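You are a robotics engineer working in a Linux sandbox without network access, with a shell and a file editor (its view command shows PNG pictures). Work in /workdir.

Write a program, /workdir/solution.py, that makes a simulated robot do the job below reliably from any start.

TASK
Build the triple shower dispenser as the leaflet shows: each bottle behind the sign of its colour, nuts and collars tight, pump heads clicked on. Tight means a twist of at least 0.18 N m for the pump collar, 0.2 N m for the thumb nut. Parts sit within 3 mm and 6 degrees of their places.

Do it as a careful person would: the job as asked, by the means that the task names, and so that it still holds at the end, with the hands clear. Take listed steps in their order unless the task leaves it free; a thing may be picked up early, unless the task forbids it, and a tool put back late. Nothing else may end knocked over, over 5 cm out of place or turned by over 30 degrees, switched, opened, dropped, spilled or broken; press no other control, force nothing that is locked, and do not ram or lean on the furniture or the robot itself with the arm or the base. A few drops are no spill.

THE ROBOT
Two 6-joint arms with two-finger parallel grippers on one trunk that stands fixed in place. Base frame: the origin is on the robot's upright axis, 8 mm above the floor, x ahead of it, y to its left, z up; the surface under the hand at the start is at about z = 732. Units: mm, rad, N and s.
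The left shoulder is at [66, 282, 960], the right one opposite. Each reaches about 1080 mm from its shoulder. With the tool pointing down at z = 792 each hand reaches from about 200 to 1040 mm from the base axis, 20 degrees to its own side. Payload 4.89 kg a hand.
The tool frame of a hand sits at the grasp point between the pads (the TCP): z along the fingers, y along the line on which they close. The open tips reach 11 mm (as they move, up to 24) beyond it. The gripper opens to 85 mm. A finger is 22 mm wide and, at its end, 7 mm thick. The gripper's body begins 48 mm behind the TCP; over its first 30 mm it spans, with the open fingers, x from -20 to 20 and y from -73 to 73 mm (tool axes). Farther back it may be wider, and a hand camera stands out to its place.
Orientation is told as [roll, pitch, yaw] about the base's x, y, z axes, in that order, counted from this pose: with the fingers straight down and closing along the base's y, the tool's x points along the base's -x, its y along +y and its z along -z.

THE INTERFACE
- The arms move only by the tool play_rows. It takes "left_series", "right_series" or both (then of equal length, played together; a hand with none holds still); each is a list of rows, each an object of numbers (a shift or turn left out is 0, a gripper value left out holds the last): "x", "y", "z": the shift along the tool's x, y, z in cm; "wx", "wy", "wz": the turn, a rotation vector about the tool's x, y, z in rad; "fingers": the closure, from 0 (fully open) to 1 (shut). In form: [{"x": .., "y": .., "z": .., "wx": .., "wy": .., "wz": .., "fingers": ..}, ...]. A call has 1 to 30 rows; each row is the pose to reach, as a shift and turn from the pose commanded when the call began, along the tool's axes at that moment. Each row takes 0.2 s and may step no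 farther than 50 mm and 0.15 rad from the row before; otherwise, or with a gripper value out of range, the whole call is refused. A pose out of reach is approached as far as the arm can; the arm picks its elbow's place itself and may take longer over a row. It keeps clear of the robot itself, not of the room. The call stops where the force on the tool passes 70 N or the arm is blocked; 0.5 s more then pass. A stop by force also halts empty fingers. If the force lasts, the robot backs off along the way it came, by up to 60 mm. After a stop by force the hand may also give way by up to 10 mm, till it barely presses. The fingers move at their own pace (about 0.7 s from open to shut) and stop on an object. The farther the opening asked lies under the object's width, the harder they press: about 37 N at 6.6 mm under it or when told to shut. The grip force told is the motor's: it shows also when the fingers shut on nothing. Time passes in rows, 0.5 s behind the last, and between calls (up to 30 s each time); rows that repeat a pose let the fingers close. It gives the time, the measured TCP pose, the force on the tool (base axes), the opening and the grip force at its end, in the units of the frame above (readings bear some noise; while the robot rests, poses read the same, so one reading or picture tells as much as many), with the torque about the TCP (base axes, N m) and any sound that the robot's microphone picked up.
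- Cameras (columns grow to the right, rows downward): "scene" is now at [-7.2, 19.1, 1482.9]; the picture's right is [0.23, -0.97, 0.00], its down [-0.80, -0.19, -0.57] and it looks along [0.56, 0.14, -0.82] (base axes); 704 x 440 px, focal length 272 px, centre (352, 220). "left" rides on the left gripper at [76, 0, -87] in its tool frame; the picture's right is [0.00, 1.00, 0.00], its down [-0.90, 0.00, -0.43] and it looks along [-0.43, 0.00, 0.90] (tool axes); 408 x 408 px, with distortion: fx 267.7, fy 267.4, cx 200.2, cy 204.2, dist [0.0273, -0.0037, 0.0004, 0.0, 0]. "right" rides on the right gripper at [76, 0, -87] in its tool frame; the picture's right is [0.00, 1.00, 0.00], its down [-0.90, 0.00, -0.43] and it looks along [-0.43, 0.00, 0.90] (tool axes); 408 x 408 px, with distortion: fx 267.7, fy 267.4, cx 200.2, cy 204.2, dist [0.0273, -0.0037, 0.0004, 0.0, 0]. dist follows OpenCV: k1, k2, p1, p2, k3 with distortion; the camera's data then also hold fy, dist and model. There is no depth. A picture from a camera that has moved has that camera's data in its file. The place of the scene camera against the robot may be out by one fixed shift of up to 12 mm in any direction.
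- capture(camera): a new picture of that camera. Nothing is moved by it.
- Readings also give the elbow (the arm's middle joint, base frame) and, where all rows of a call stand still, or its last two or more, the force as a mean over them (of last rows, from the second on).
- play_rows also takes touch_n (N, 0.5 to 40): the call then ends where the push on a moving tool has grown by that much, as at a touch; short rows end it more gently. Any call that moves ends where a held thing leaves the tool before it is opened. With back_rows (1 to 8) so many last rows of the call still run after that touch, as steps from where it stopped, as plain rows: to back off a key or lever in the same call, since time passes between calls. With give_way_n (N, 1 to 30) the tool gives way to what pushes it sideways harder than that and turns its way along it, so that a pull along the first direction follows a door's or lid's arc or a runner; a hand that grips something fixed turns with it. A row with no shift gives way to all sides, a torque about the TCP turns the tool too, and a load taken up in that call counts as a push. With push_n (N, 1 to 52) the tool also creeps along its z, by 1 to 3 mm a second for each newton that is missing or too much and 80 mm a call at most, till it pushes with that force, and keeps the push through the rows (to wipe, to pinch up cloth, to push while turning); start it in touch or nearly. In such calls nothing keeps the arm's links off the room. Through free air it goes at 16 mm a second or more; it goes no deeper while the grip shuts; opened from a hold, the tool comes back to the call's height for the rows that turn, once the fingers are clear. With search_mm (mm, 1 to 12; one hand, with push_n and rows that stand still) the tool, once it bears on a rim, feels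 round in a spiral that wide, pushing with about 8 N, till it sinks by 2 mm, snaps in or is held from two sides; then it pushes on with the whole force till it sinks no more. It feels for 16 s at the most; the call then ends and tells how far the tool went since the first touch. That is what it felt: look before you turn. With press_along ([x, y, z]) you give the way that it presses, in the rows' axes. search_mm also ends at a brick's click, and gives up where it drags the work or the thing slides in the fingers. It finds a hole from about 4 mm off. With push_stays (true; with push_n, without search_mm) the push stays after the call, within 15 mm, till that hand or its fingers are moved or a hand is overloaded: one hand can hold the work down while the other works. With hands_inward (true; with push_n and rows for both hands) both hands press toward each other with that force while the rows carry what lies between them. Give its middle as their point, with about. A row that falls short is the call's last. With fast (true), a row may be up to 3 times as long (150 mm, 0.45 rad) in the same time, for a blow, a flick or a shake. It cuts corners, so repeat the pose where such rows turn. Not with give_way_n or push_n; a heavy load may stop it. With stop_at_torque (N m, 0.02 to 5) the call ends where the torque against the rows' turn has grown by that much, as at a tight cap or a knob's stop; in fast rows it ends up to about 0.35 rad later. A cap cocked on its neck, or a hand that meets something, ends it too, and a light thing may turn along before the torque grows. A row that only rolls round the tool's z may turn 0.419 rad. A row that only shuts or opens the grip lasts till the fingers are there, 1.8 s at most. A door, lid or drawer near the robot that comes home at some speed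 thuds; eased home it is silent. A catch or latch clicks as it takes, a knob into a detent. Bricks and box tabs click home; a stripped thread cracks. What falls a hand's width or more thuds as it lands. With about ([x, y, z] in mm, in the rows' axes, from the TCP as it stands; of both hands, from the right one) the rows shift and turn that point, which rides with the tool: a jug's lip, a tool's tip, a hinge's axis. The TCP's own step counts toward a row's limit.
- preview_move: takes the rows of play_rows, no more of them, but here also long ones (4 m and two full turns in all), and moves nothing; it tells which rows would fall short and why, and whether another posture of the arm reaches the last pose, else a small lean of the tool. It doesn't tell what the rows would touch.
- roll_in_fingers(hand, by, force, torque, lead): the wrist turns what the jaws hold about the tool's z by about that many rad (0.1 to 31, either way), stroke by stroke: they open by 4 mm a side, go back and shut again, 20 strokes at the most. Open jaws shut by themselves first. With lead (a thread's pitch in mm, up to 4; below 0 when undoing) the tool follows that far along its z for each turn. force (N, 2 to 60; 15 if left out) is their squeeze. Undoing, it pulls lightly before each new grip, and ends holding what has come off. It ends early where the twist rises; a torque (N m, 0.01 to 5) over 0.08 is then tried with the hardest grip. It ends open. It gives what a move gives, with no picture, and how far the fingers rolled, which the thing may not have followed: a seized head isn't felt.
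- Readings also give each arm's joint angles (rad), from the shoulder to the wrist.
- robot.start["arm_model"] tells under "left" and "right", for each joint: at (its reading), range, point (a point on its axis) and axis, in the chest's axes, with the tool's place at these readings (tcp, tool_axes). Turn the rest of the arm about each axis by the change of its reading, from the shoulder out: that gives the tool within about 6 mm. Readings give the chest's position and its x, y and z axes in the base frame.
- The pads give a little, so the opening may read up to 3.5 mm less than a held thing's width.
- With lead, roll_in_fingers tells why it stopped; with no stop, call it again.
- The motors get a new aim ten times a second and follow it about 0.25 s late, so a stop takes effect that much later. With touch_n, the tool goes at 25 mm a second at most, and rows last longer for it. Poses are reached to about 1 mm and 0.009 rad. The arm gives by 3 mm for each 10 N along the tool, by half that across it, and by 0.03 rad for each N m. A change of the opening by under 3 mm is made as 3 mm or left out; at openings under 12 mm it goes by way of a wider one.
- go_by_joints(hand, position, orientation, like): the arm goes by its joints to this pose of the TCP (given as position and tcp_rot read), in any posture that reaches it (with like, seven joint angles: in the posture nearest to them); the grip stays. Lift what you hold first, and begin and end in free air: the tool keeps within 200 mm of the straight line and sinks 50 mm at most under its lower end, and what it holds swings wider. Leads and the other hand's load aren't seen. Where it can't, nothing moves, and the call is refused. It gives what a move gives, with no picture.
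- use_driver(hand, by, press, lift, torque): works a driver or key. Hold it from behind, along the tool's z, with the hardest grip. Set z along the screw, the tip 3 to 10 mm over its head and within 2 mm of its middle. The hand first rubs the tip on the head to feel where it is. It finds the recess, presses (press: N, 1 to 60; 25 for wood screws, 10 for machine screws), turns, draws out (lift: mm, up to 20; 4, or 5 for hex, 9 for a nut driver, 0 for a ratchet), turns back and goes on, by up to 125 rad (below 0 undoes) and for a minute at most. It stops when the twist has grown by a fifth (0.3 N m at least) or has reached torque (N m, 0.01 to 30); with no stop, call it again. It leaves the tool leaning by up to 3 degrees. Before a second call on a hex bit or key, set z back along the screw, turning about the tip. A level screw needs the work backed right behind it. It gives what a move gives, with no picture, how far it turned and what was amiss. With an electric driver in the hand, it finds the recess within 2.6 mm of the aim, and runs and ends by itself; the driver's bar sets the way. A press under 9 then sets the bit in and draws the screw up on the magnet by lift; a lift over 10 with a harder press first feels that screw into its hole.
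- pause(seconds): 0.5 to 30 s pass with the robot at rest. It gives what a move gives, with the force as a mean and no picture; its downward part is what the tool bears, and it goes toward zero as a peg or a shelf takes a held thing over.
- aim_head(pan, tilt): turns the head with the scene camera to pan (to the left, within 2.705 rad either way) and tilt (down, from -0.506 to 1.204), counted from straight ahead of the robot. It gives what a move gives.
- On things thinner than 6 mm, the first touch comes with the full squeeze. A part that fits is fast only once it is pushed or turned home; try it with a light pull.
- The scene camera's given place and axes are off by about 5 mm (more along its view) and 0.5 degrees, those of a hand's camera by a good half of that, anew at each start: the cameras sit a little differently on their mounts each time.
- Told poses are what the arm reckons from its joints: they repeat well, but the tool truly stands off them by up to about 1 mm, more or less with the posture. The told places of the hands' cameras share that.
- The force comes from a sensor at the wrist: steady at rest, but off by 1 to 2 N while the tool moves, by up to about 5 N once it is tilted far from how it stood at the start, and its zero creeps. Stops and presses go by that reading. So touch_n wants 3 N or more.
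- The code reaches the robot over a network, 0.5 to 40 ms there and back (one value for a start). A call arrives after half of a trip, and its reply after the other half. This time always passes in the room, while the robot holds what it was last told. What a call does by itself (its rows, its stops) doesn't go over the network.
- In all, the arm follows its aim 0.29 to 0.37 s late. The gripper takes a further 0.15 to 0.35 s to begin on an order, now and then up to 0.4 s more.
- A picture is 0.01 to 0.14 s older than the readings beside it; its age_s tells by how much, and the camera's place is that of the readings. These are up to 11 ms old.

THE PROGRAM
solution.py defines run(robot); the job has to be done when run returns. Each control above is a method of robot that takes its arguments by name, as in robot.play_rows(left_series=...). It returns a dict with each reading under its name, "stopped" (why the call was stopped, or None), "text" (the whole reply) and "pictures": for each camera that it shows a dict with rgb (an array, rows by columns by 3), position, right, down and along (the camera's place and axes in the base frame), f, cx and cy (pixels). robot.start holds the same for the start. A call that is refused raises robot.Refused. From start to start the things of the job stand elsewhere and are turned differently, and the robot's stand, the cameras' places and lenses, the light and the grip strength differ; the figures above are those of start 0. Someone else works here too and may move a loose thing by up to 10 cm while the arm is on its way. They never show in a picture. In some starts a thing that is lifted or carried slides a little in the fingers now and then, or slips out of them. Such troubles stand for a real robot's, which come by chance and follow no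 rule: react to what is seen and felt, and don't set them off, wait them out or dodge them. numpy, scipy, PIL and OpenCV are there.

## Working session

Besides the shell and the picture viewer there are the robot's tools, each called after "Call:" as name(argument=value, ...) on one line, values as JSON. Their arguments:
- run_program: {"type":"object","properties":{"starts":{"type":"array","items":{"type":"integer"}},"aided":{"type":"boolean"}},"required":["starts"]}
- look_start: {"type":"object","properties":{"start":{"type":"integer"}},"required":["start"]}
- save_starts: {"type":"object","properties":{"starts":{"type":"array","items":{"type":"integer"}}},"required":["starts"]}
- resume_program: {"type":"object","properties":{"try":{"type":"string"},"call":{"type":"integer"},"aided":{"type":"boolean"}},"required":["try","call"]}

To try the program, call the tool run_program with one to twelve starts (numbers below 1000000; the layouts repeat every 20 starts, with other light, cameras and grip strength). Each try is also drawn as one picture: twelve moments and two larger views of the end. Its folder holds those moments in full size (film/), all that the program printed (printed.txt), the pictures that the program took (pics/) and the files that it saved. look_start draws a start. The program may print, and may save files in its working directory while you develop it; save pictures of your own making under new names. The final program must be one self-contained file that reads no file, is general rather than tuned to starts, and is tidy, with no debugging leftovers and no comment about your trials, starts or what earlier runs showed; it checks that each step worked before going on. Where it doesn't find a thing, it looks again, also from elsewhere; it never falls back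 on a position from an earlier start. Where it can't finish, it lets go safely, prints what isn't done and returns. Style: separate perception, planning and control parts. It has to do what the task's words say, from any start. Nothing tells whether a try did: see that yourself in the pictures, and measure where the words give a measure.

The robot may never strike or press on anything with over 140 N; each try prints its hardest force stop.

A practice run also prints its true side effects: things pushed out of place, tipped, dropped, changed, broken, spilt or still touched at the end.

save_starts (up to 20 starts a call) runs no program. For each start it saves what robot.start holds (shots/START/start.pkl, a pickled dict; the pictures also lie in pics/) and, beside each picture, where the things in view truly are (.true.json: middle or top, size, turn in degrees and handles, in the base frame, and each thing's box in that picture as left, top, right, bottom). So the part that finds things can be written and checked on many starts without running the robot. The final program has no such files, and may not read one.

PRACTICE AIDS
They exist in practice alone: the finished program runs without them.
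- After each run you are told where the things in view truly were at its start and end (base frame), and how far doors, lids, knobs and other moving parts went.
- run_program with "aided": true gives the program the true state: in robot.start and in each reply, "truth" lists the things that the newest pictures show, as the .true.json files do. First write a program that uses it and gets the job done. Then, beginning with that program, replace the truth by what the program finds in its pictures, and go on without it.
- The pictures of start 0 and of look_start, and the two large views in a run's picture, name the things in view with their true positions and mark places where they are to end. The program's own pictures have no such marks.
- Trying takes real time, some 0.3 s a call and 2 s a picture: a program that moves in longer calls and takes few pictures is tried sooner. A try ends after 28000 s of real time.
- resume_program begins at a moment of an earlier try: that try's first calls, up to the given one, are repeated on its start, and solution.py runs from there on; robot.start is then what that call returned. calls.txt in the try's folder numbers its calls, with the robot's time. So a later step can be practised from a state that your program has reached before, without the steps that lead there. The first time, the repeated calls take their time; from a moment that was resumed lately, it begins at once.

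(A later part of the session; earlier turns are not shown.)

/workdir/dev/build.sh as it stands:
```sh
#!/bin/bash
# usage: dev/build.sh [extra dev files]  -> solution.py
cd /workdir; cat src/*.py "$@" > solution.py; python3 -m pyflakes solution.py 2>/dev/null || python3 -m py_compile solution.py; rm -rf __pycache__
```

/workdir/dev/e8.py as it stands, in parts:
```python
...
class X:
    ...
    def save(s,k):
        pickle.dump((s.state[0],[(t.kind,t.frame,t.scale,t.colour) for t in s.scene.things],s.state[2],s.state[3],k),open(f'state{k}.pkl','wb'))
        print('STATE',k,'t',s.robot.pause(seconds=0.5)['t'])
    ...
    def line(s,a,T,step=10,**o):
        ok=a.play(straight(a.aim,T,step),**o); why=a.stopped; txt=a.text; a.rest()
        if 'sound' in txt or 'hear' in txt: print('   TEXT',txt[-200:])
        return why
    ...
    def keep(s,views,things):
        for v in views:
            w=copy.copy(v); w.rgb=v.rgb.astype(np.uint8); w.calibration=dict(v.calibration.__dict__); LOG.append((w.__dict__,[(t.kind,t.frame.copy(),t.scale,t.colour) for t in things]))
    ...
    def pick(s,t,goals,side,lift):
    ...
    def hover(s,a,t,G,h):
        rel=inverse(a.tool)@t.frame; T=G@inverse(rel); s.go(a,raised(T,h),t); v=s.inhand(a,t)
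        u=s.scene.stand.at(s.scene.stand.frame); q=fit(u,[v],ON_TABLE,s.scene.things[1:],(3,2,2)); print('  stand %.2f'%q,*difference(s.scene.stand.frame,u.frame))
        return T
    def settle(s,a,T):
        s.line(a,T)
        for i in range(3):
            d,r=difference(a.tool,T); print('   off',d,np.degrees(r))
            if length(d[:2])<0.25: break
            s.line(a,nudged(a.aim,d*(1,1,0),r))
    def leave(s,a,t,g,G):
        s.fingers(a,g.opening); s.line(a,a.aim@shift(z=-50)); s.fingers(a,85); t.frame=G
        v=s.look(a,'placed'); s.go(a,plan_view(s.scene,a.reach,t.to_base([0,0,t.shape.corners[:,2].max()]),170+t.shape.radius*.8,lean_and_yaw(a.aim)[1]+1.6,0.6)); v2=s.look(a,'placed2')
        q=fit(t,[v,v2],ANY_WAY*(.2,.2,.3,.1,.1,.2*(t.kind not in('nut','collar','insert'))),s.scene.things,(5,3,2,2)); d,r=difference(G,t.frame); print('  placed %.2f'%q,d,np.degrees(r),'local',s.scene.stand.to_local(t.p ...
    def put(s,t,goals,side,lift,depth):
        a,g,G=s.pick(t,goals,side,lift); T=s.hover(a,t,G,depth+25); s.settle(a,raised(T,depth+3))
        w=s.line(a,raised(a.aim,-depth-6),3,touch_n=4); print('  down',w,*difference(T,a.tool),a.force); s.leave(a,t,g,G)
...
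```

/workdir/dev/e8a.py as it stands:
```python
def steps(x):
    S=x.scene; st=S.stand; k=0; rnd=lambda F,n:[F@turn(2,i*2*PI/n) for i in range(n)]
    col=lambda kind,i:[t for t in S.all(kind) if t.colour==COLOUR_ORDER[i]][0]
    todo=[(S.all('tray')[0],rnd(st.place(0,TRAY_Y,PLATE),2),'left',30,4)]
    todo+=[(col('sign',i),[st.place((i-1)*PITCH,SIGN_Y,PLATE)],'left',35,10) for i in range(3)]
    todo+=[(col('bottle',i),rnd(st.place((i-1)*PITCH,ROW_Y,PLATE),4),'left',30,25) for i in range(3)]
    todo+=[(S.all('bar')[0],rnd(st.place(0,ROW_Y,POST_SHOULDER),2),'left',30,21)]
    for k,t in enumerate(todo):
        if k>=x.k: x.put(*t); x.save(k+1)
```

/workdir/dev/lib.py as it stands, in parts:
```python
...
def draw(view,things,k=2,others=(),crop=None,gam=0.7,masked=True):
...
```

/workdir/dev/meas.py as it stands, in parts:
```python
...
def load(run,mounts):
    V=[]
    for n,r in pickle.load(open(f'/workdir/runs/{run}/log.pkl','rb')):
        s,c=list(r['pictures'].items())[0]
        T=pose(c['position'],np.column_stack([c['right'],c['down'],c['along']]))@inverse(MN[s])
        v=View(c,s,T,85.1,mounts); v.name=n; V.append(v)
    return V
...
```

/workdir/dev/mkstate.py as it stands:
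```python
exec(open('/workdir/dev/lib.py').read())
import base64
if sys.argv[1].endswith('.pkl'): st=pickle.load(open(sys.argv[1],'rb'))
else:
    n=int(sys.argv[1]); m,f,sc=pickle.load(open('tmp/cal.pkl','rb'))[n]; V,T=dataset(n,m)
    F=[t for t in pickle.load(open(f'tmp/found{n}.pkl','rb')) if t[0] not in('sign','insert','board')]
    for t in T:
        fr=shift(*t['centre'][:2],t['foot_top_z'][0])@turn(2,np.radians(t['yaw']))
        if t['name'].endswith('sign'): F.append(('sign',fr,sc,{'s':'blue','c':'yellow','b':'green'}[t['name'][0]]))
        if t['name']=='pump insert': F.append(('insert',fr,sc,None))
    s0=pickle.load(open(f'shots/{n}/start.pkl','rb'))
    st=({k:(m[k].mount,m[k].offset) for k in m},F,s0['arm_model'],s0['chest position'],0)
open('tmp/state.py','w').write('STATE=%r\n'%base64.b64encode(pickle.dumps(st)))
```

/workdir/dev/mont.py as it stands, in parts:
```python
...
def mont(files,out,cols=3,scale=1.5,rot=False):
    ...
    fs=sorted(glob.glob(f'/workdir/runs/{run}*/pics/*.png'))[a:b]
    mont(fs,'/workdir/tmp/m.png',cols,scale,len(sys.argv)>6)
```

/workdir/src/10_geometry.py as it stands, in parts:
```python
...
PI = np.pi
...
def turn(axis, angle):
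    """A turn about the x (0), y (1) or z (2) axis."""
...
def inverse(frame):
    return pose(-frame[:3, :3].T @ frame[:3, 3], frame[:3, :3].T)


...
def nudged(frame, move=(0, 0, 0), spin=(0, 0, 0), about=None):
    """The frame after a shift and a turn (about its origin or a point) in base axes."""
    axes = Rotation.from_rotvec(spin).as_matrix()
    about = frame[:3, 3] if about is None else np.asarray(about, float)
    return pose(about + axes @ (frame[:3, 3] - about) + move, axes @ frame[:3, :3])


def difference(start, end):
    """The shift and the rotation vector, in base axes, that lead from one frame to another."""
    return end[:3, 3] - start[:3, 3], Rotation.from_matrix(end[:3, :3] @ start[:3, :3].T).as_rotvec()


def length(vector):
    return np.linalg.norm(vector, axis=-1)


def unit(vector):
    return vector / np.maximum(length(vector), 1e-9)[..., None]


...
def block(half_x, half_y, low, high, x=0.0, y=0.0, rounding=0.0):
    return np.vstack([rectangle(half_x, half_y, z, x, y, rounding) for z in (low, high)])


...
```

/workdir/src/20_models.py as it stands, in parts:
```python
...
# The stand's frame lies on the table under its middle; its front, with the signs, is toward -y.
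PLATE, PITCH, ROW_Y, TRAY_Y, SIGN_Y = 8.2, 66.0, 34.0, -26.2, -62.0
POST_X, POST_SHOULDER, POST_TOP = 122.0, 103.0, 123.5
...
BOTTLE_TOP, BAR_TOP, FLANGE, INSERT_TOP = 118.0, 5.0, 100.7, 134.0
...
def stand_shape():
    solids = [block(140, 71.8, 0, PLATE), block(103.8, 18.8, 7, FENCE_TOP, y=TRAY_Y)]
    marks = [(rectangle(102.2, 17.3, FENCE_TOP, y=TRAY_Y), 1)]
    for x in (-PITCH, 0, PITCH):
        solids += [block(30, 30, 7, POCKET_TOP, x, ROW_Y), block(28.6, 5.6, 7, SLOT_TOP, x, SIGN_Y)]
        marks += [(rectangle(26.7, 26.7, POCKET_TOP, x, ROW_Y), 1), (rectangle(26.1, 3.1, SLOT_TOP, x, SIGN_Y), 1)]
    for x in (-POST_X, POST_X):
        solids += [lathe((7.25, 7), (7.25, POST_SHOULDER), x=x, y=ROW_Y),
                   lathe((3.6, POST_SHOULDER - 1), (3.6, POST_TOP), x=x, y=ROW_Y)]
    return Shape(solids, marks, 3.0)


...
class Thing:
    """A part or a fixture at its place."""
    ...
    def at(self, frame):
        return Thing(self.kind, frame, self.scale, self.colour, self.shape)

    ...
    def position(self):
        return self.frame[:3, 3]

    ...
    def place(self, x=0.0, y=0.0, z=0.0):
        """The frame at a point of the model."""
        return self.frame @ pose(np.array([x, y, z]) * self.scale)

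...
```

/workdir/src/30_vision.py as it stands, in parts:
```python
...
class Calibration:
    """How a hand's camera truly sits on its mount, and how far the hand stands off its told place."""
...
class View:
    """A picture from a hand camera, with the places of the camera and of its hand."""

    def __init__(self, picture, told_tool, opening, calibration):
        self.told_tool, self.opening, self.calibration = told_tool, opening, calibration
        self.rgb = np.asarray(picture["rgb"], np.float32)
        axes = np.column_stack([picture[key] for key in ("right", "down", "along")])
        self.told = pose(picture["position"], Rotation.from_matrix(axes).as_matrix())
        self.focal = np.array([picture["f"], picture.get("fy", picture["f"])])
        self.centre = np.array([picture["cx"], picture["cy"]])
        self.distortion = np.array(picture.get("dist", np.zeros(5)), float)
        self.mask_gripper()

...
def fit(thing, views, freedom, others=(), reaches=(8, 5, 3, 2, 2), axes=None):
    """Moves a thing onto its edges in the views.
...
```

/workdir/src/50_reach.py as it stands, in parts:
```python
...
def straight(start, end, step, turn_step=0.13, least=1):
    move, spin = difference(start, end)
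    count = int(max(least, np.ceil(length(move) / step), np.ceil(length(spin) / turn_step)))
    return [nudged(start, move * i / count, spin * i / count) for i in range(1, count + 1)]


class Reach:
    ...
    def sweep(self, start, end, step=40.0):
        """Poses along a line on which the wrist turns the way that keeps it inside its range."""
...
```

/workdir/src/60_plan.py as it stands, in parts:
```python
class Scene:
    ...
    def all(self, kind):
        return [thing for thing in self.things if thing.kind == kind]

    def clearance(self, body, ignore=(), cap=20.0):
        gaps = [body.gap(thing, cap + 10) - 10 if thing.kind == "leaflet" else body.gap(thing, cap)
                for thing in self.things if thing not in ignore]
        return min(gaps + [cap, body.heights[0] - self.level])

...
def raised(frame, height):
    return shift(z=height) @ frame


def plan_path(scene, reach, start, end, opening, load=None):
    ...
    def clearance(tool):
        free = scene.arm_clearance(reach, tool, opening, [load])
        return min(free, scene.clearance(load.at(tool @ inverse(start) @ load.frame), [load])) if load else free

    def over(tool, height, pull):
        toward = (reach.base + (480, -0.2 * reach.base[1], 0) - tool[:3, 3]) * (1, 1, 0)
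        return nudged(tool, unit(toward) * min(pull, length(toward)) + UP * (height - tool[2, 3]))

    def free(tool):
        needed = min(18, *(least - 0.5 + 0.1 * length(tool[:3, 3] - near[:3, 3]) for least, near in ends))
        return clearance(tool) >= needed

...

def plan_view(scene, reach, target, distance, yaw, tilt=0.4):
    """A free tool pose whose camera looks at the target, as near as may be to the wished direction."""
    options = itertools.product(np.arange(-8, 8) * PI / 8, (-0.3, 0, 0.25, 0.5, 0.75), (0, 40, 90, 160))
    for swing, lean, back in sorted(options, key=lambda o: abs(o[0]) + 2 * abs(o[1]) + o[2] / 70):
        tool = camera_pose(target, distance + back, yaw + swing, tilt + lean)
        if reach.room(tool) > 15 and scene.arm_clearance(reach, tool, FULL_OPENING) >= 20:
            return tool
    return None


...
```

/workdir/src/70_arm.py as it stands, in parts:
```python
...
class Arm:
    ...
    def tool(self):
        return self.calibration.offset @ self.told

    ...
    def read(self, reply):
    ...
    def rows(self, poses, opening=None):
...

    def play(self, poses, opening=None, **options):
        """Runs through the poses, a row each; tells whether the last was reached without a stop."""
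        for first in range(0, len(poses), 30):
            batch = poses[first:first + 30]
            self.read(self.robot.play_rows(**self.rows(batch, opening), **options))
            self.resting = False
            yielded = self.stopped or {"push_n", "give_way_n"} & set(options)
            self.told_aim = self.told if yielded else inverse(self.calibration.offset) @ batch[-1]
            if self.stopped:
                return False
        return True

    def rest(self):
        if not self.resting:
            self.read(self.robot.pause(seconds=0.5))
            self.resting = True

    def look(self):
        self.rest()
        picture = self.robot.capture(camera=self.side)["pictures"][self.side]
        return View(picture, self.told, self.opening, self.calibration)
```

Call:
run_program(starts=[0], aided=true)

```text
start 0: the program ran to its end; ended at 367 s after 262 calls; force stops 0; side effects: disp bottle is still touched; picture: runs/011_start0/film.png
truly, at the start (base frame, mm): dispenser stand middle [545.0, 126.0, 792.0], turned 162.0 degrees; drip tray middle [338.0, 440.0, 742.0], turned -88.0 degrees; square bottle middle [610.0, 404.0, 789.0], turned -111.0 degrees; shampoo sign middle [481.0, 322.0, 752.0], turned -69.0 degrees; pump insert middle [594.0, -42.0, 805.0], turned -105.0 degrees; square bottle middle [580.0, 483.0, 789.0], turned -97.0 degrees; conditioner sign middle [434.0, 444.0, 752.0], turned -69.0 degrees; pump insert middle [581.0, -93.0, 805.0], turned -105.0 degrees; square bottle middle [606.0, 275.0, 789.0], turned -100.0 degrees; body wash sign middle [458.0, 383.0, 752.0], turned -69.0 degrees; pump insert middle [567.0, -145.0, 805.0], turned -105.0 degrees; locking bar middle [320.0, 138.0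, 750.0], turned -97.0 degrees; pump collar middle [395.0, -4.0, 740.0], turned 82.0 degrees; pump head middle [410.0, -170.0, 754.0], turned -104.0 degrees; pump collar middle [492.0, -81.0, 740.0], turned 50.0 degrees; pump head middle [397.0, -226.0, 754.0], turned -104.0 degrees
truly, at the end (base frame, mm): dispenser stand middle [545.0, 126.0, 792.0], turned 162.0 degrees; drip tray middle [553.0, 150.0, 752.0], turned -18.0 degrees; square bottle middle [595.0, 76.0, 799.0], turned -108.0 degrees; shampoo sign middle [482.0, 322.0, 752.0], turned -69.0 degrees; pump insert middle [594.0, -42.0, 805.0], turned -105.0 degrees; square bottle middle [536.0, 96.0, 799.0], turned -108.0 degrees; conditioner sign middle [564.0, 183.0, 755.0], turned 162.0 degrees; pump insert middle [581.0, -93.0, 805.0], turned -105.0 degrees; square bottle middle [606.0, 275.0, 819.0], turned -100.0 degrees; body wash sign middle [503.0, 203.0, 755.0], turned 162.0 degrees; pump insert middle [567.0, -145.0, 805.0], turned -105.0 degrees; locking bar middle [320.0, 138.0, 750.0], turned -97.0 degrees; pump collar middle [395.0, -4.0, 740.0], turned 82.0 degrees; pump head middle [410.0, -170.0, 754.0], turned -104.0 degrees; pump collar middle [492.0, -81.0, 740.0], turned 50.0 degrees; pump head middle [397.0, -226.0, 754.0], turned -104.0 degrees
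56]
  stand 0.79 [ 0.02 -0.14  0.  ] [0. 0. 0.]
   off [ 0.09 -0.3  -0.44] [ 0.18  0.18 -0.29]
   off [ 0.09 -0.3  -0.24] [0.18 0.18 0.22]
   off [ 0.09 -0.2  -0.14] [-0.25 -0.4   0.22]
  down stopped in row 11 (left hand): the force on the tool changed by as much as was asked; the commanded pose now lies on the row's line, as far along as the tool got [0.31 0.1  1.74] [ 0.    0.01 -0.  ] [ 0.3 -0.2  0.1]
  placed 0.80 [-0.18  0.16  2.23] [ 0.12 -0.35  0.  ] local [-65.77  33.9   10.52]
STATE 5 t 292.5
== yellow bottle
  grasp cost 0.06 [20. 20.]
  fit 0.92 [-0.17 -0.12 -0.02] [0. 0. 0.] z -0.023704385510718132
  at grasp None [-2.16  0.01  0.71] [0. 0. 0.] [ 0.2 -0.1  0.3]
  closed 22.9 23.605912086056975 36.7 [ 0.4 -0.3  0.1] [-2.16  0.01  0.71] [0. 0. 0.]
  lifted None 22.9 [ 0.4 -0.1 -1.3]
  inhand 0.93 [-0.28  0.11  0.27] [-0.25  0.04  0.21]
  inhand 0.92 [-0.04 -0.02  0.02] [-0.32  0.24  0.23]
  stand 0.72 [ 0.12 -0.16  0.  ] [ 0.  0. -0.]
   off [ 0.98  0.32 -0.21] [ 0.14  0.07 -0.24]
   off [-0.12  0.02 -0.11] [-0.33 -0.08 -0.13]
  down stopped in row 11 (left hand): the force on the tool changed by as much as was asked; the commanded pose now lies on the row's line, as far along as the tool got [ 0.22 -0.12  1.81] [0.01 0.   0.  ] [ 0.4 -0.2 -0.2]
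  placed 0.83 [0.33 0.58 2.28] [ 0.04 -0.24 -0.08] local [-0.14 33.32 10.57]
STATE 6 t 344.3
== green bottle
  grasp cost 0.02 [20. 20.]
  fit 0.88 [-0.22 -0.17 -0.54] [0.   0.   0.01] z -0.5598475511900681
  at grasp None [ 0.17 -0.02  0.02] [-0.  0. -0.] [ 0.2 -0.2  0.1]
  closed 22.9 23.605912086056975 37.1 [ 0.1 -0.1 -0.1] [ 0.17 -0.02  0.02] [-0.  0. -0.]
  lifted None 22.9 [ 0.3 -0.3 -1.5]
  inhand 0.94 [-0.07  0.68 -0.19] [-0.19 -0.04 -0.14]
Traceback (most recent call last):
  File "solution.py", line 1014, in run
    try: steps(x)
         ~~~~~^^^
  File "solution.py", line 1025, in steps
    if k>=x.k: x.put(*t); x.save(k+1)
               ~~~~~^^^^
  File "solution.py", line 1010, in put
    a,g,G=s.pick(t,goals,side,lift); T=s.hover(a,t,G,depth+25); s.settle(a,raised(T,depth+3))
                                       ~~~~~~~^^^^^^^^^^^^^^^^
  File "solution.py", line 996, in hover
    rel=inverse(a.tool)@t.frame; T=G@inverse(rel); s.go(a,raised(T,h),t); v=s.inhand(a,t)
                                                   ~~~~^^^^^^^^^^^^^^^^^
  File "solution.py", line 950, in go
    if p is None: raise Trouble('no path')
                  ^^^^^^^^^^^^^^^^^^^^^^^^
<run_path>.Trouble: no path
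```

```bash
cd /workdir && sed -e 's/(left hand): the force.*tool got//' runs/011_start0/printed.txt | head -75; cat > dev/show.py <<'EOF'
exec(open('/workdir/dev/lib.py').read())
def loadlog(run):
    out=[]
    for d,things in pickle.load(open(glob.glob(f'/workdir/runs/{run}*/log.pkl')[0],'rb')):
        v=View.__new__(View); v.__dict__.update(d); v.rgb=v.rgb.astype(np.float32); c=Calibration(); c.__dict__.update(d['calibration']); v.calibration=c
        out.append((v,[Thing(*t) for t in things]))
    return out
def show(L,idx,cols,k=2,crop=None):
    ims=[]
    for i in idx:
        v,T=L[i]; im=draw(v,T,k,T,crop); cv2.putText(im,f'{i} {v.tag}',(5,18),0,0.6,(0,0,255),2); ims.append(im)
    mont(ims,'/workdir/tmp/m.png',cols,min(1,2000/cols/ims[0].shape[1]))
if sys.argv[0].endswith('show.py'):
    L=loadlog(sys.argv[1]); show(L,[i for i in eval(sys.argv[2]) if i<len(L)],int(sys.argv[3]),*map(int,sys.argv[4:]))
EOF
python3 dev/show.py 011 'range(18)' 6 1
```

```text
== tray
  grasp cost 3.55 [10.99  1.4 ]
  fit 0.64 [ 0.43 -1.72 -4.1 ] [0. 0. 0.] z -4.2732387567931855
  at grasp None [-0.22 -0.2   0.41] [ 0.  0. -0.] [ 0.  -0.3  0.5]
  closed 2.9 2.686851782152826 32.0 [ 0.7 -0.1  0.8] [-0.22 -0.1   0.51] [ 0.  0. -0.]
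  lifted None 2.9 [ 0.3 -0.7 -1.2]
  inhand 0.79 [ 0.22 -0.25  2.84] [-0.55 -0.64  0.07]
  inhand 0.72 [ 0.65 -0.05 -4.83] [ 0.01  0.24 -0.05]
  stand 0.73 [ 0.21 -0.27  0.  ] [ 0.  0. -0.]
   off [ 0.4   0.31 -0.03] [ 0.29 -0.21 -0.03]
   off [-0.7   0.11 -0.13] [-0.29  0.21 -0.02]
   off [ 0.5  -0.99 -0.63] [ 0.07 -0.14 -0.03]
  down stopped in row 4  [ 0.4  -0.71  1.33] [-0.  0.  0.] [ 0.8 -0.4 -0.1]
  placed 0.88 [0.04 0.44 2.19] [ 1.37 -0.4   0.19] local [  0.1  -26.65  10.48]
STATE 1 t 59.9
== blue sign
  grasp cost 1.45 [9.98 1.08]
  fit 0.85 [ 0.18 -0.05 -0.17] [0. 0. 0.] z 5.7211273006306245
  at grasp None [-0.36  0.04  0.53] [ 0.01 -0.01 -0.01] [ 0.4 -0.6  0.3]
  closed 3.5 3.8383596887897515 33.5 [ 0.3 -0.8  0.3] [-0.36  0.04  0.53] [ 0.01 -0.01 -0.01]
  lifted stopped in row 4 (left hand): the held thing left the tool; the commanded pose is now the measured one 0.0 [ 0.5 -0.4 -0.6]
  inhand 0.46 [-1.11 -0.    0.78] [-0.37 -0.92  0.13]
  inhand 0.48 [0.6  0.14 0.44] [ 0.06 -0.    1.46]
  stand 0.75 [ 0.27 -0.16  0.  ] [0. 0. 0.]
   off [-0.02  0.39 -0.32] [-0.2  -0.24 -0.13]
   off [ 0.38 -0.61 -0.12] [ 0.25  0.4  -0.13]
   off [ 0.08  0.39 -0.02] [-0.2  -0.24  0.38]
  down None [ 0.12  0.01 -3.18] [-0.  0.  0.] [ 1.1 -0.4  0.3]
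  placed 0.58 [ 0.22  0.38 -4.77] [-0.23 -0.26  0.14] local [-66.1  -62.44   3.23]
STATE 2 t 127.1
== yellow sign
  grasp cost 1.41 [9.98 1.03]
  fit 0.87 [-0.19 -0.12 -0.34] [0. 0. 0.] z 5.548288516950536
  at grasp None [-0.1   0.01  0.39] [-0.   -0.   -0.01] [0.7 0.  0.1]
  closed 3.5 3.8383596887897515 32.6 [ 0.6 -0.4  0.1] [-0.1   0.01  0.39] [-0. -0.  0.]
  lifted None 3.5 [ 0.5 -0.3 -0.5]
  inhand 0.75 [-0.48  0.03  0.51] [-0.05  0.5   0.04]
  inhand 0.87 [ 0.86 -0.16 -0.27] [-0.19  0.76 -0.98]
  stand 0.76 [ 0.21 -0.17  0.  ] [ 0.  0. -0.]
   off [ 0.4   0.13 -0.26] [-0.14 -0.07 -0.02]
   off [-0.7  -0.17 -0.26] [-0.14 -0.07 -0.02]
   off [ 0.5  -0.07 -0.36] [ 0.43  0.04 -0.02]
  down stopped in row 6  [ 0.1  -0.33  4.56] [0. 0. 0.] [0.5 0.  0.3]
  placed 0.94 [-0.31 -0.58  1.47] [ 0.04 -0.    0.18] local [  0.12 -61.33   9.73]
STATE 3 t 183.7
== green sign
  grasp cost 2.68 [12.48  3.49]
  fit 0.82 [-0.4  -0.14 -0.51] [0. 0. 0.] z 5.365360400391238
  at grasp None [ 0.31  0.43 -0.43] [ 0. -0. -0.] [ 0.3 -0.5 -0.2]
  closed 3.5 3.8383596887897515 32.4 [ 0.4 -0.4  0.2] [ 0.31  0.43 -0.43] [ 0. -0. -0.]
  lifted None 3.5 [ 0.3 -0.6 -0.9]
  inhand 0.84 [-0.6  -0.04  0.15] [-0.32 -0.47  0.2 ]
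  inhand 0.84 [-0.14 -0.02 -0.82] [-0.35 -0.95  0.15]
  stand 0.79 [-0.01 -0.05  0.  ] [ 0.  0. -0.]
   off [ 0.05 -0.35  0.02] [-0.07  0.14  0.06]
   off [ 0.05 -0.35 -0.08] [-0.07  0.14  0.06]
   off [-0.35  0.85  0.22] [-0.07  0.14  0.06]
  down stopped in row 6  [0.15 0.25 1.08] [-0.    0.01 -0.  ] [ 0.4 -0.5  0.2]
  placed 0.92 [0.1  0.24 1.26] [ 0.67 -0.04 -0.  ] local [ 65.98 -62.26   9.51]
STATE 4 t 239.2
== blue bottle
  grasp cost 0.06 [20. 20.]
  fit 0.90 [-0.34 -0.16  0.01] [ 0.  0. -0.] z 0.0063898901468337896
  at grasp None [-0.92  0.5  -0.02] [-0. -0.  0.] [ 0.  -0.3  0.3]
  closed 22.9 23.605912086056975 36.5 [ 0.3 -0.2  0.1] [-0.92  0.6  -0.02] [-0. -0.  0.]
  lifted None 22.9 [ 0.5 -0.3 -0.9]
  inhand 0.93 [-0.42 -0.48  0.33] [ 0.   -0.02  0.12]
  inhand 0.91 [ 0.34  0.05 -0.3 ] [-0.05  0.16  0.56]
  stand 0.79 [ 0.02 -0.14  0.  ] [0. 0. 0.]
   off [ 0.09 -0.3  -0.44] [ 0.18  0.18 -0.29]
   off [ 0.09 -0.3  -0.24] [0.18 0.18 0.22]
   off [ 0.09 -0.2  -0.14] [-0.25 -0.4   0.22]
  down stopped in row 11  [0.31 0.1  1.74] [ 0.    0.01 -0.  ] [ 0.3 -0.2  0.1]
  placed 0.80 [-0.18  0.16  2.23] [ 0.12 -0.35  0.  ] local [-65.77  33.9   10.52]
STATE 5 t 292.5
```

View /workdir/tmp/m.png

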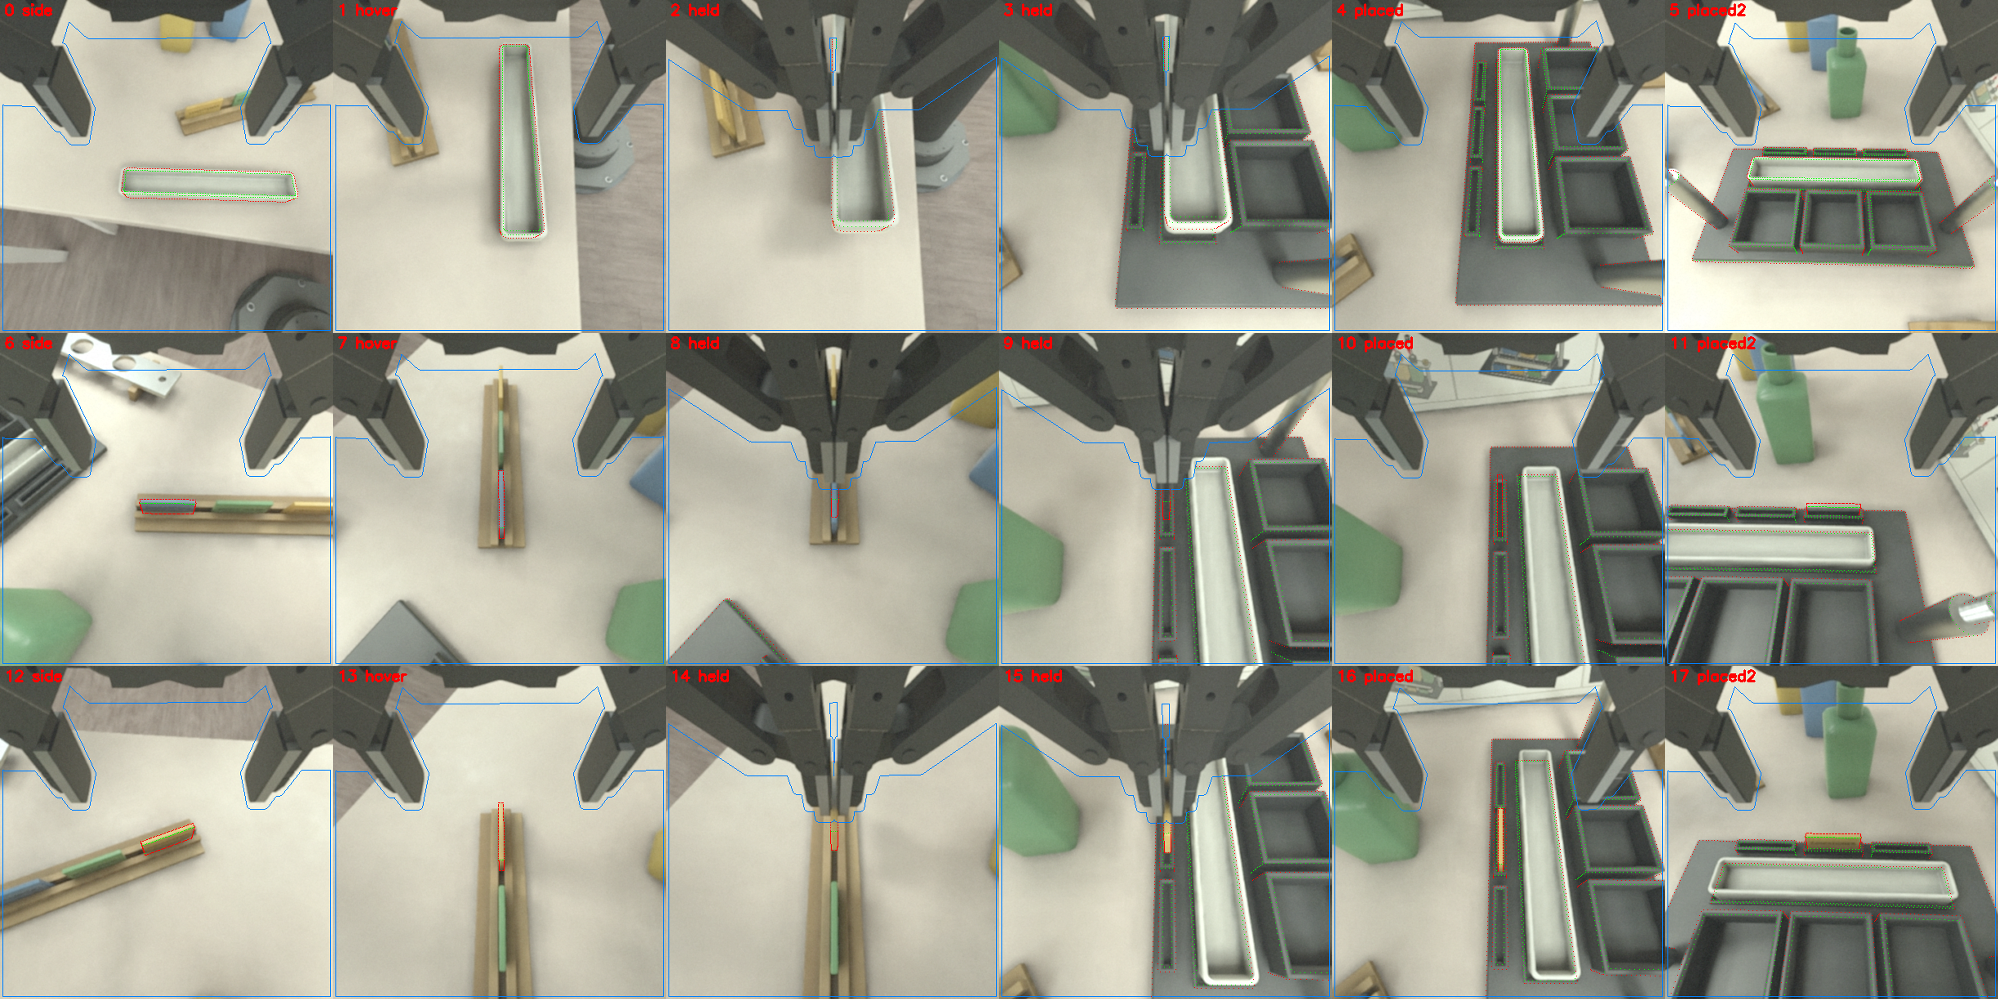

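```bash
cd /workdir && python3 - <<'EOF'
p='/workdir/src/60_plan.py'; s=open(p).read()
a=s.index('    def free(tool):'); b=s.index('def plan_view')
s=s[:a]+'''    needed = [18, min(8, clearance(start) - 1), np.clip(clearance(end) - 1, 0, 8)]
    for pull, rise in itertools.product((0, 50, 120, 300), range(0, 330, 30)):
        height = max(start[2, 3], end[2, 3]) + rise
        corners = [start, over(start, height, pull), over(end, height, pull), end]
        legs = list(zip(corners, corners[1:]))
        if all(clearance(tool) >= least for i, least in zip((1, 0, 2), needed) for tool in reach.sweep(*legs[i], 25.0)):
            return [tool for a, b in legs if not np.allclose(a, b, atol=1e-3) for tool in reach.sweep(a, b)]
    return None


'''+s[b:]
open(p,'w').write(s)
p='/workdir/src/70_arm.py'; s=open(p).read()
a=s.index('    def play('); b=s.index('    def rest')
s=s[:a]+'''    def play(self, poses, opening=None, **options):
        """Runs through the poses, a row each; tells whether the last was reached without a stop."""
        for first in range(0, len(poses), 30):
            batch, start = poses[first:first + 30], self.aim
            self.read(self.robot.play_rows(**self.rows(batch, opening), **options))
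            self.resting, aim = False, batch[-1]
            if "on the row's line" in self.text:
                way = unit(aim[:3, 3] - start[:3, 3])
                aim = nudged(aim, way * (way @ (self.tool[:3, 3] - aim[:3, 3])))
            elif self.stopped or {"push_n", "give_way_n"} & set(options):
                aim = self.tool
            self.told_aim = inverse(self.calibration.offset) @ aim
            if self.stopped:
                return False
        return True

'''+s[b:]
open(p,'w').write(s)
p='/workdir/src/20_models.py'; s=open(p).read()
s=s.replace("PLATE, PITCH, ROW_Y, TRAY_Y, SIGN_Y = 8.2,","PLATE, PITCH, ROW_Y, TRAY_Y, SIGN_Y = 10.0,").replace("block(140, 71.8, 0, PLATE)","block(140, 71.8, 0, 8.2)")
open(p,'w').write(s)
p='/workdir/dev/e8.py'; s=open(p).read()
a=s.index('    def settle'); b=s.index('    def leave')
s=s[:a]+'''    def settle(s,a,T):
        for i in range(3):
            P=nudged(T,[0,0,4],[0,0,0.03]); a.play(straight(a.aim,P,10)+[P,T]); a.rest()
            d,r=difference(a.tool,T); print('   off',d,np.degrees(r))
            if length(d)<0.25 and length(r)<0.0015: break
            a.told_aim=a.told
'''+s[b:]
open(p,'w').write(s)
EOF
cat >> dev/e8a.py <<'EOF'
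    t=S.all('nut')[0]
    a,g,G=x.pick(t,rnd(st.place(POST_X,ROW_Y,POST_TOP),24),'right',30); T=x.hover(a,t,G,25); x.settle(a,raised(T,4))
    w=x.line(a,raised(a.aim,-22),3,touch_n=4); print('  down',w,*difference(T,a.tool),a.force); x.save(9)
    for i in range(4):
        r=x.robot.roll_in_fingers(hand='right',by=6.3,force=15,torque=0.3,lead=1.25); a.read(r); print(r['text'] if i==0 else {k:v for k,v in r.items() if not k.startswith(('left','chest','truth','text','right_','head'))},*difference(T,a.tool),a.force,a.torque,a.opening)
        v=x.look(a,'roll'); x.keep([v],[t.at(G)])
EOF
grep -n "344.3" runs/011_start0/calls.txt; python3 dev/mkstate.py runs/011_start0/state6.pkl && dev/build.sh tmp/state.py dev/e8.py dev/e8a.py
```

```text
245:245 344.3 s pause
```

Call:
resume_program(try="011_start0", call=245, aided=true)

```text
start 0: the program ran to its end; ended at 608 s after 117 calls; force stops 0; side effects: none; picture: runs/012_start0/film.png
truly, at the start (base frame, mm): dispenser stand middle [545.0, 126.0, 792.0], turned 162.0 degrees; drip tray middle [338.0, 440.0, 742.0], turned -88.0 degrees; square bottle middle [610.0, 404.0, 789.0], turned -111.0 degrees; shampoo sign middle [481.0, 322.0, 752.0], turned -69.0 degrees; pump insert middle [594.0, -42.0, 805.0], turned -105.0 degrees; square bottle middle [580.0, 483.0, 789.0], turned -97.0 degrees; conditioner sign middle [434.0, 444.0, 752.0], turned -69.0 degrees; pump insert middle [581.0, -93.0, 805.0], turned -105.0 degrees; square bottle middle [606.0, 275.0, 789.0], turned -100.0 degrees; body wash sign middle [458.0, 383.0, 752.0], turned -69.0 degrees; pump insert middle [567.0, -145.0, 805.0], turned -105.0 degrees; locking bar middle [320.0, 138.0, 750.0], turned -97.0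 degrees; pump collar middle [395.0, -4.0, 740.0], turned 82.0 degrees; pump head middle [410.0, -170.0, 754.0], turned -104.0 degrees; pump collar middle [492.0, -81.0, 740.0], turned 50.0 degrees; pump head middle [397.0, -226.0, 754.0], turned -104.0 degrees
truly, at the end (base frame, mm): dispenser stand middle [545.0, 127.0, 792.0], turned 162.0 degrees; drip tray middle [553.0, 150.0, 752.0], turned -18.0 degrees; square bottle middle [595.0, 76.0, 799.0], turned -108.0 degrees; shampoo sign middle [482.0, 322.0, 752.0], turned -69.0 degrees; pump insert middle [594.0, -42.0, 805.0], turned -105.0 degrees; square bottle middle [536.0, 96.0, 799.0], turned -108.0 degrees; conditioner sign middle [564.0, 183.0, 755.0], turned 162.0 degrees; pump insert middle [581.0, -93.0, 805.0], turned -105.0 degrees; square bottle middle [475.0, 115.0, 799.0], turned -108.0 degrees; body wash sign middle [503.0, 203.0, 755.0], turned 162.0 degrees; pump insert middle [567.0, -145.0, 805.0], turned -105.0 degrees; locking bar middle [535.0, 96.0, 834.0], turned -18.0 degrees; pump collar middle [395.0, -4.0, 740.0], turned 82.0 degrees; pump head middle [410.0, -170.0, 754.0], turned -104.0 degrees; pump collar middle [492.0, -81.0, 740.0], turned 50.0 degrees; pump head middle [397.0, -226.0, 754.0], turned -104.0 degrees
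e on the tool changed by as much as was asked; the commanded pose now lies on the row's line, as far along as the tool got [-0.14  0.34  2.59] [ 0. -0. -0.] [ 0.6 -0.6 -0.9]
  placed 0.78 [0.08 0.29 0.27] [0.18 0.12 0.14] local [  0.01  33.69 103.28]
STATE 8 t 442.1
== nut
  grasp cost 0.02 [4.78 9.92]
  fit 0.89 [-0.15  0.3  -0.48] [0. 0. 0.] z -0.504253780833517
  at grasp None [ 0.01 -0.24 -0.1 ] [0. 0. 0.] [-1.   0.2  0. ]
  closed 24.9 24.949337977133386 37.1 [-0.9  0.5  0.4] [-0.09 -0.24 -0.1 ] [0. 0. 0.]
  lifted None 24.9 [-1.3  0.  -0.5]
  inhand 0.90 [-0.34  0.14  0.17] [-0.01  0.16 -0.11]
  inhand 0.90 [-0.17 -0.31  0.21] [ 0.08  0.41 -0.15]
  stand 0.82 [0.37 0.47 0.  ] [0. 0. 0.]
   off [-0.43  0.19 -0.11] [-0.16  0.09 -0.15]
   off [-0.13  0.29  0.79] [0.29 0.11 0.14]
   off [ 0.07 -0.51 -0.21] [-0.32  0.02  0.13]
  down stopped in row 6 (right hand): the force on the tool changed by as much as was asked; the commanded pose now lies on the row's line, as far along as the tool got [-0.37  0.31 -7.49] [ 0. -0. -0.] [-1.2  0.8  0.8]
STATE 9 t 486.8
t: 516.3
left_position: [380.9, 701.0, 1129.0]
left_tcp_rot: [0.002, -0.002, 0.798]
left_contact_force: [0.1, -0.1, -0.6]
left_mean force: [0.35, -0.08, -0.46]
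left_torque: [0.02, 0.03, 0.02]
left_opening: 85.1
left_finger_force: 0.1
left_joint angles: [-1.038, -0.208, 0.0, 1.791, 1.587, 1.573, -0.239]
left_elbow: [22.0, 341.1, 1376.1]
right_position: [424.2, 131.6, 870.4]
right_tcp_rot: [0.01, 0.005, 0.719]
right_contact_force: [-0.9, 0.7, -0.1]
right_mean force: [-0.89, 0.55, 0.01]
right_torque: [-0.1, -0.15, -0.03]
right_opening: 37.6
right_finger_force: 0.0
right_joint angles: [0.778, 0.538, 0.0, 1.604, 2.138, 1.56, 0.061]
right_elbow: [210.0, -262.1, 1325.0]
chest position: [-0.0, -0.2, 960.0]
chest axes: [[1.0, 0.0, 0.0], [0.0, 1.0, 0.0], [0.0, 0.0, 1.0]]
head pan, tilt: [0.237, 0.96]
fingers rolled: 6.301
strokes: 4 [ 0.53  0.81 -8.49] [ 0.    0.01 -0.02] [-0.9  0.7 -0.1] [-0.1  -0.15 -0.03] 37.6
{'stopped': None, 't': 547.0, 'fingers rolled': 6.301, 'strokes': 4, 'pictures': {}} [-0.27  0.01 -9.59] [ 0.01  0.01 -0.03] [-0.6  0.3  0.1] [-0.04 -0.09 -0.01] 37.6
{'stopped': None, 't': 576.9, 'fingers rolled': 6.301, 'strokes': 4, 'pictures': {}} [ -0.17   0.01 -10.49] [ 0.02  0.03 -0.05] [-0.7  0.6  0.4] [-0.08 -0.1  -0.03] 37.2
{'stopped': None, 't': 607.9, 'fingers rolled': 6.301, 'strokes': 4, 'pictures': {}} [  0.93   0.41 -11.49] [ 0.02  0.04 -0.07] [-1.4  0.3  0.3] [-0.06 -0.22 -0.01] 37.2
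```

```bash
cd /workdir && sed -e 's/(left hand): the force.*tool got//' runs/012_start0/printed.txt | head -30; python3 dev/show.py 012 'range(6,20)' 5 1
```

```text
== green bottle
  grasp cost 0.02 [20. 20.]
  fit 0.89 [-0.27 -0.07 -0.39] [0.   0.   0.02] z -0.40158967226584713
  at grasp None [-0.68  0.07 -0.23] [-0.  0. -0.] [ 0.4  0.1 -0.6]
  closed 22.9 23.605912086056975 36.8 [ 0.2 -0.1 -0.4] [-0.68  0.07 -0.23] [-0.01 -0.   -0.  ]
  lifted None 22.9 [-0.1  0.  -1.4]
  inhand 0.93 [-0.12  0.32  0.17] [-0.25 -0.12  0.1 ]
  inhand 0.92 [ 0.09  0.33 -0.65] [-0.3  -0.04  0.21]
  stand 0.78 [ 0.06 -0.19  0.  ] [ 0.  0. -0.]
   off [ 0.56 -0.09  0.38] [ 0.22 -0.07 -0.13]
   off [-0.54 -0.09 -0.72] [-0.23 -0.17 -0.02]
   off [ 0.26 -0.09  0.38] [ 0.24 -0.02  0.1 ]
  down stopped in row 11  [ 0.24 -0.01 -0.48] [-0. -0. -0.] [ 0.1 -0.2 -0.2]
  placed 0.78 [0.32 0.46 0.67] [ 0.14 -0.23  0.51] local [65.83 33.44 10.7 ]
STATE 7 t 392.6
== bar
  grasp cost 0.13 [13.21  3.52]
  fit 0.78 [-0.21  0.29  0.25] [ 0.  0. -0.] z 15.762594148101366
  at grasp None [ 1.03  0.68 -0.21] [ 0. -0.  0.] [ 0.4  0.2 -0.2]
  closed 42.5 41.6462026233688 36.8 [ 0.2 -0.2 -0.3] [ 1.03  0.68 -0.11] [ 0. -0.  0.]
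  lifted None 42.5 [ 0.4 -0.3 -2.5]
  inhand 0.75 [-0.36 -0.08  0.44] [-0.2  -0.09  0.08]
  inhand 0.78 [-0.06 -0.08  1.9 ] [-0.71 -0.7  -0.17]
  stand 0.74 [0.34 0.06 0.  ] [ 0.  0. -0.]
   off [-0.06  0.06 -0.49] [-0.13  0.34 -0.06]
   off [-0.66  0.06  0.31] [-0.03 -0.11 -0.06]
   off [0.34 0.36 0.11] [-0.03 -0.11  0.06]
  down stopped in row 9  [-0.14  0.34  2.59] [ 0. -0. -0.] [ 0.6 -0.6 -0.9]
  placed 0.78 [0.08 0.29 0.27] [0.18 0.12 0.14] local [  0.01  33.69 103.28]
STATE 8 t 442.1
```

View /workdir/tmp/m.png

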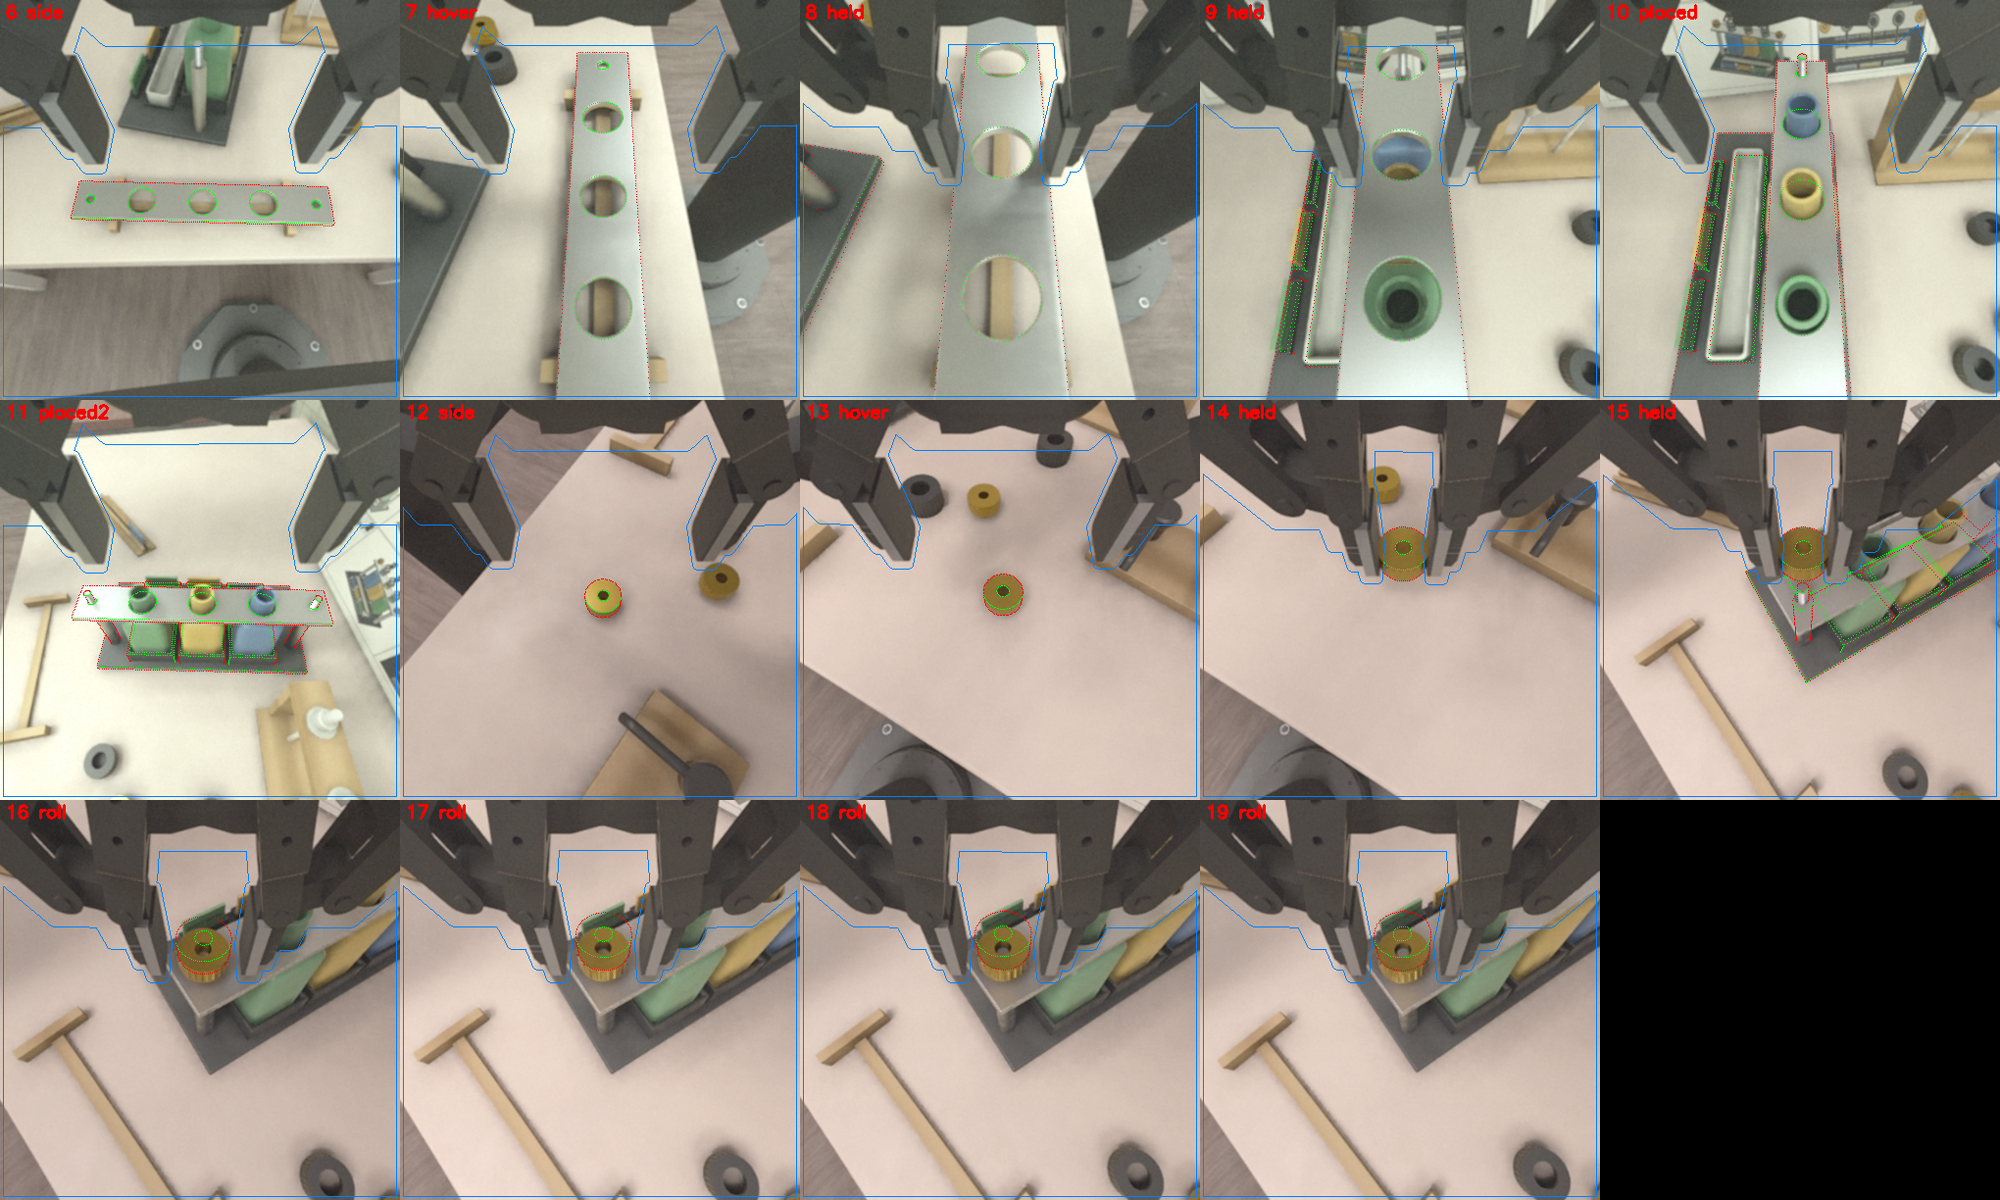

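```bash
cd /workdir && cat > dev/e8a.py <<'EOF'
def brief(r): return {k:v for k,v in r.items() if not k.startswith(('left_','chest','truth','text','right_','head','pictures'))}
def steps(x):
    S=x.scene; st=S.stand; k=0; rnd=lambda F,n:[F@turn(2,i*2*PI/n) for i in range(n)]
    a=x.arms['left']; T0=raised(a.aim,30); x.line(a,T0); D=[]; rs=np.random.RandomState(0)
    for i in range(40):
        T=nudged(T0,np.array([1,0.6,0.8])*0.25*(10-abs(i%20-10)),np.array([1,0.6,0.8])*0.002*(10-abs(i%20-10)))
        a.play([T,T,T] if i<20 else [nudged(T,rs.randn(3)*8,rs.randn(3)*.03),T,T,T,T]); D.append(np.r_[*difference(T0,T),*difference(T0,a.tool)])
    pickle.dump((T0,D),open('steps.pkl','wb'))
    def screw(t,G,h,lead,tq):
        a,g,G=x.pick(t,rnd(G,24),'right',30); T=x.hover(a,t,G,h+25); x.line(a,raised(T,h+4))
        w=x.line(a,raised(a.aim,-h-6),3,touch_n=4); print('  down',bool(w),*difference(T,a.tool),a.force)
        for i in range(3):
            t0=time.time(); r=x.robot.roll_in_fingers(hand='right',by=25,force=15,torque=tq,lead=lead); a.read(r); a.told_aim=a.told; print(brief(r),*difference(T,a.tool),a.force,a.torque,a.opening,'real',time.time()-t0)
            v=x.look(a,'roll'); u=t.at(raised(G,(a.tool-T)[2,3])); fit(u,[v],[.3,.3,5,0,0,0]); x.keep([v],[u]); print('   seen',u.position-G[:3,3])
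            if r['stopped'] or r['fingers rolled']<24: break
            x.line(a,raised(T,u.position[2]-G[2,3]))
        x.leave(a,t,g,G)
    screw(S.all('nut')[0],st.place(POST_X,ROW_Y,108),15,1.25,0.3); x.save(9)
    x.put(S.all('insert')[0],rnd(st.place(0,ROW_Y,PLATE+BOTTLE_TOP-FLANGE),24),'right',110,40); x.save(10)
    screw(S.all('collar')[0],st.place(0,ROW_Y,115),45,3,0.27); x.save(11)
    t=S.all('head')[0]; a,g,G=x.pick(t,[st.place(0,ROW_Y,PLATE+BOTTLE_TOP-FLANGE+INSERT_TOP)],'right',30); T=x.hover(a,t,G,25); x.line(a,raised(T,4))
    w=x.line(a,raised(a.aim,-25),3,touch_n=4); print('  down',bool(w),*difference(T,a.tool),a.force); x.save(12)
    for n in (6,10,14,18,24,30,38):
        r=x.robot.play_rows(right_series=[{}]*8,push_n=n); a.read(r); a.told_aim=a.told; print(n,brief(r),difference(T,a.tool)[0],a.force,a.opening)
    x.leave(a,t,g,raised(G,-10))
EOF
sed -i 's/T=s.hover(a,t,G,depth+25); s.settle(a,raised(T,depth+3))/T=s.hover(a,t,G,depth+25+70*(t.kind=="insert")); s.line(a,raised(T,depth+3))/; s/print(.  down.,w,/print("  down",bool(w),/' dev/e8.py
grep -n "442.1" runs/012_start0/calls.txt; python3 dev/mkstate.py runs/012_start0/state8.pkl && dev/build.sh tmp/state.py dev/e8.py dev/e8a.py
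```

```text
323:323 442.1 s pause
```

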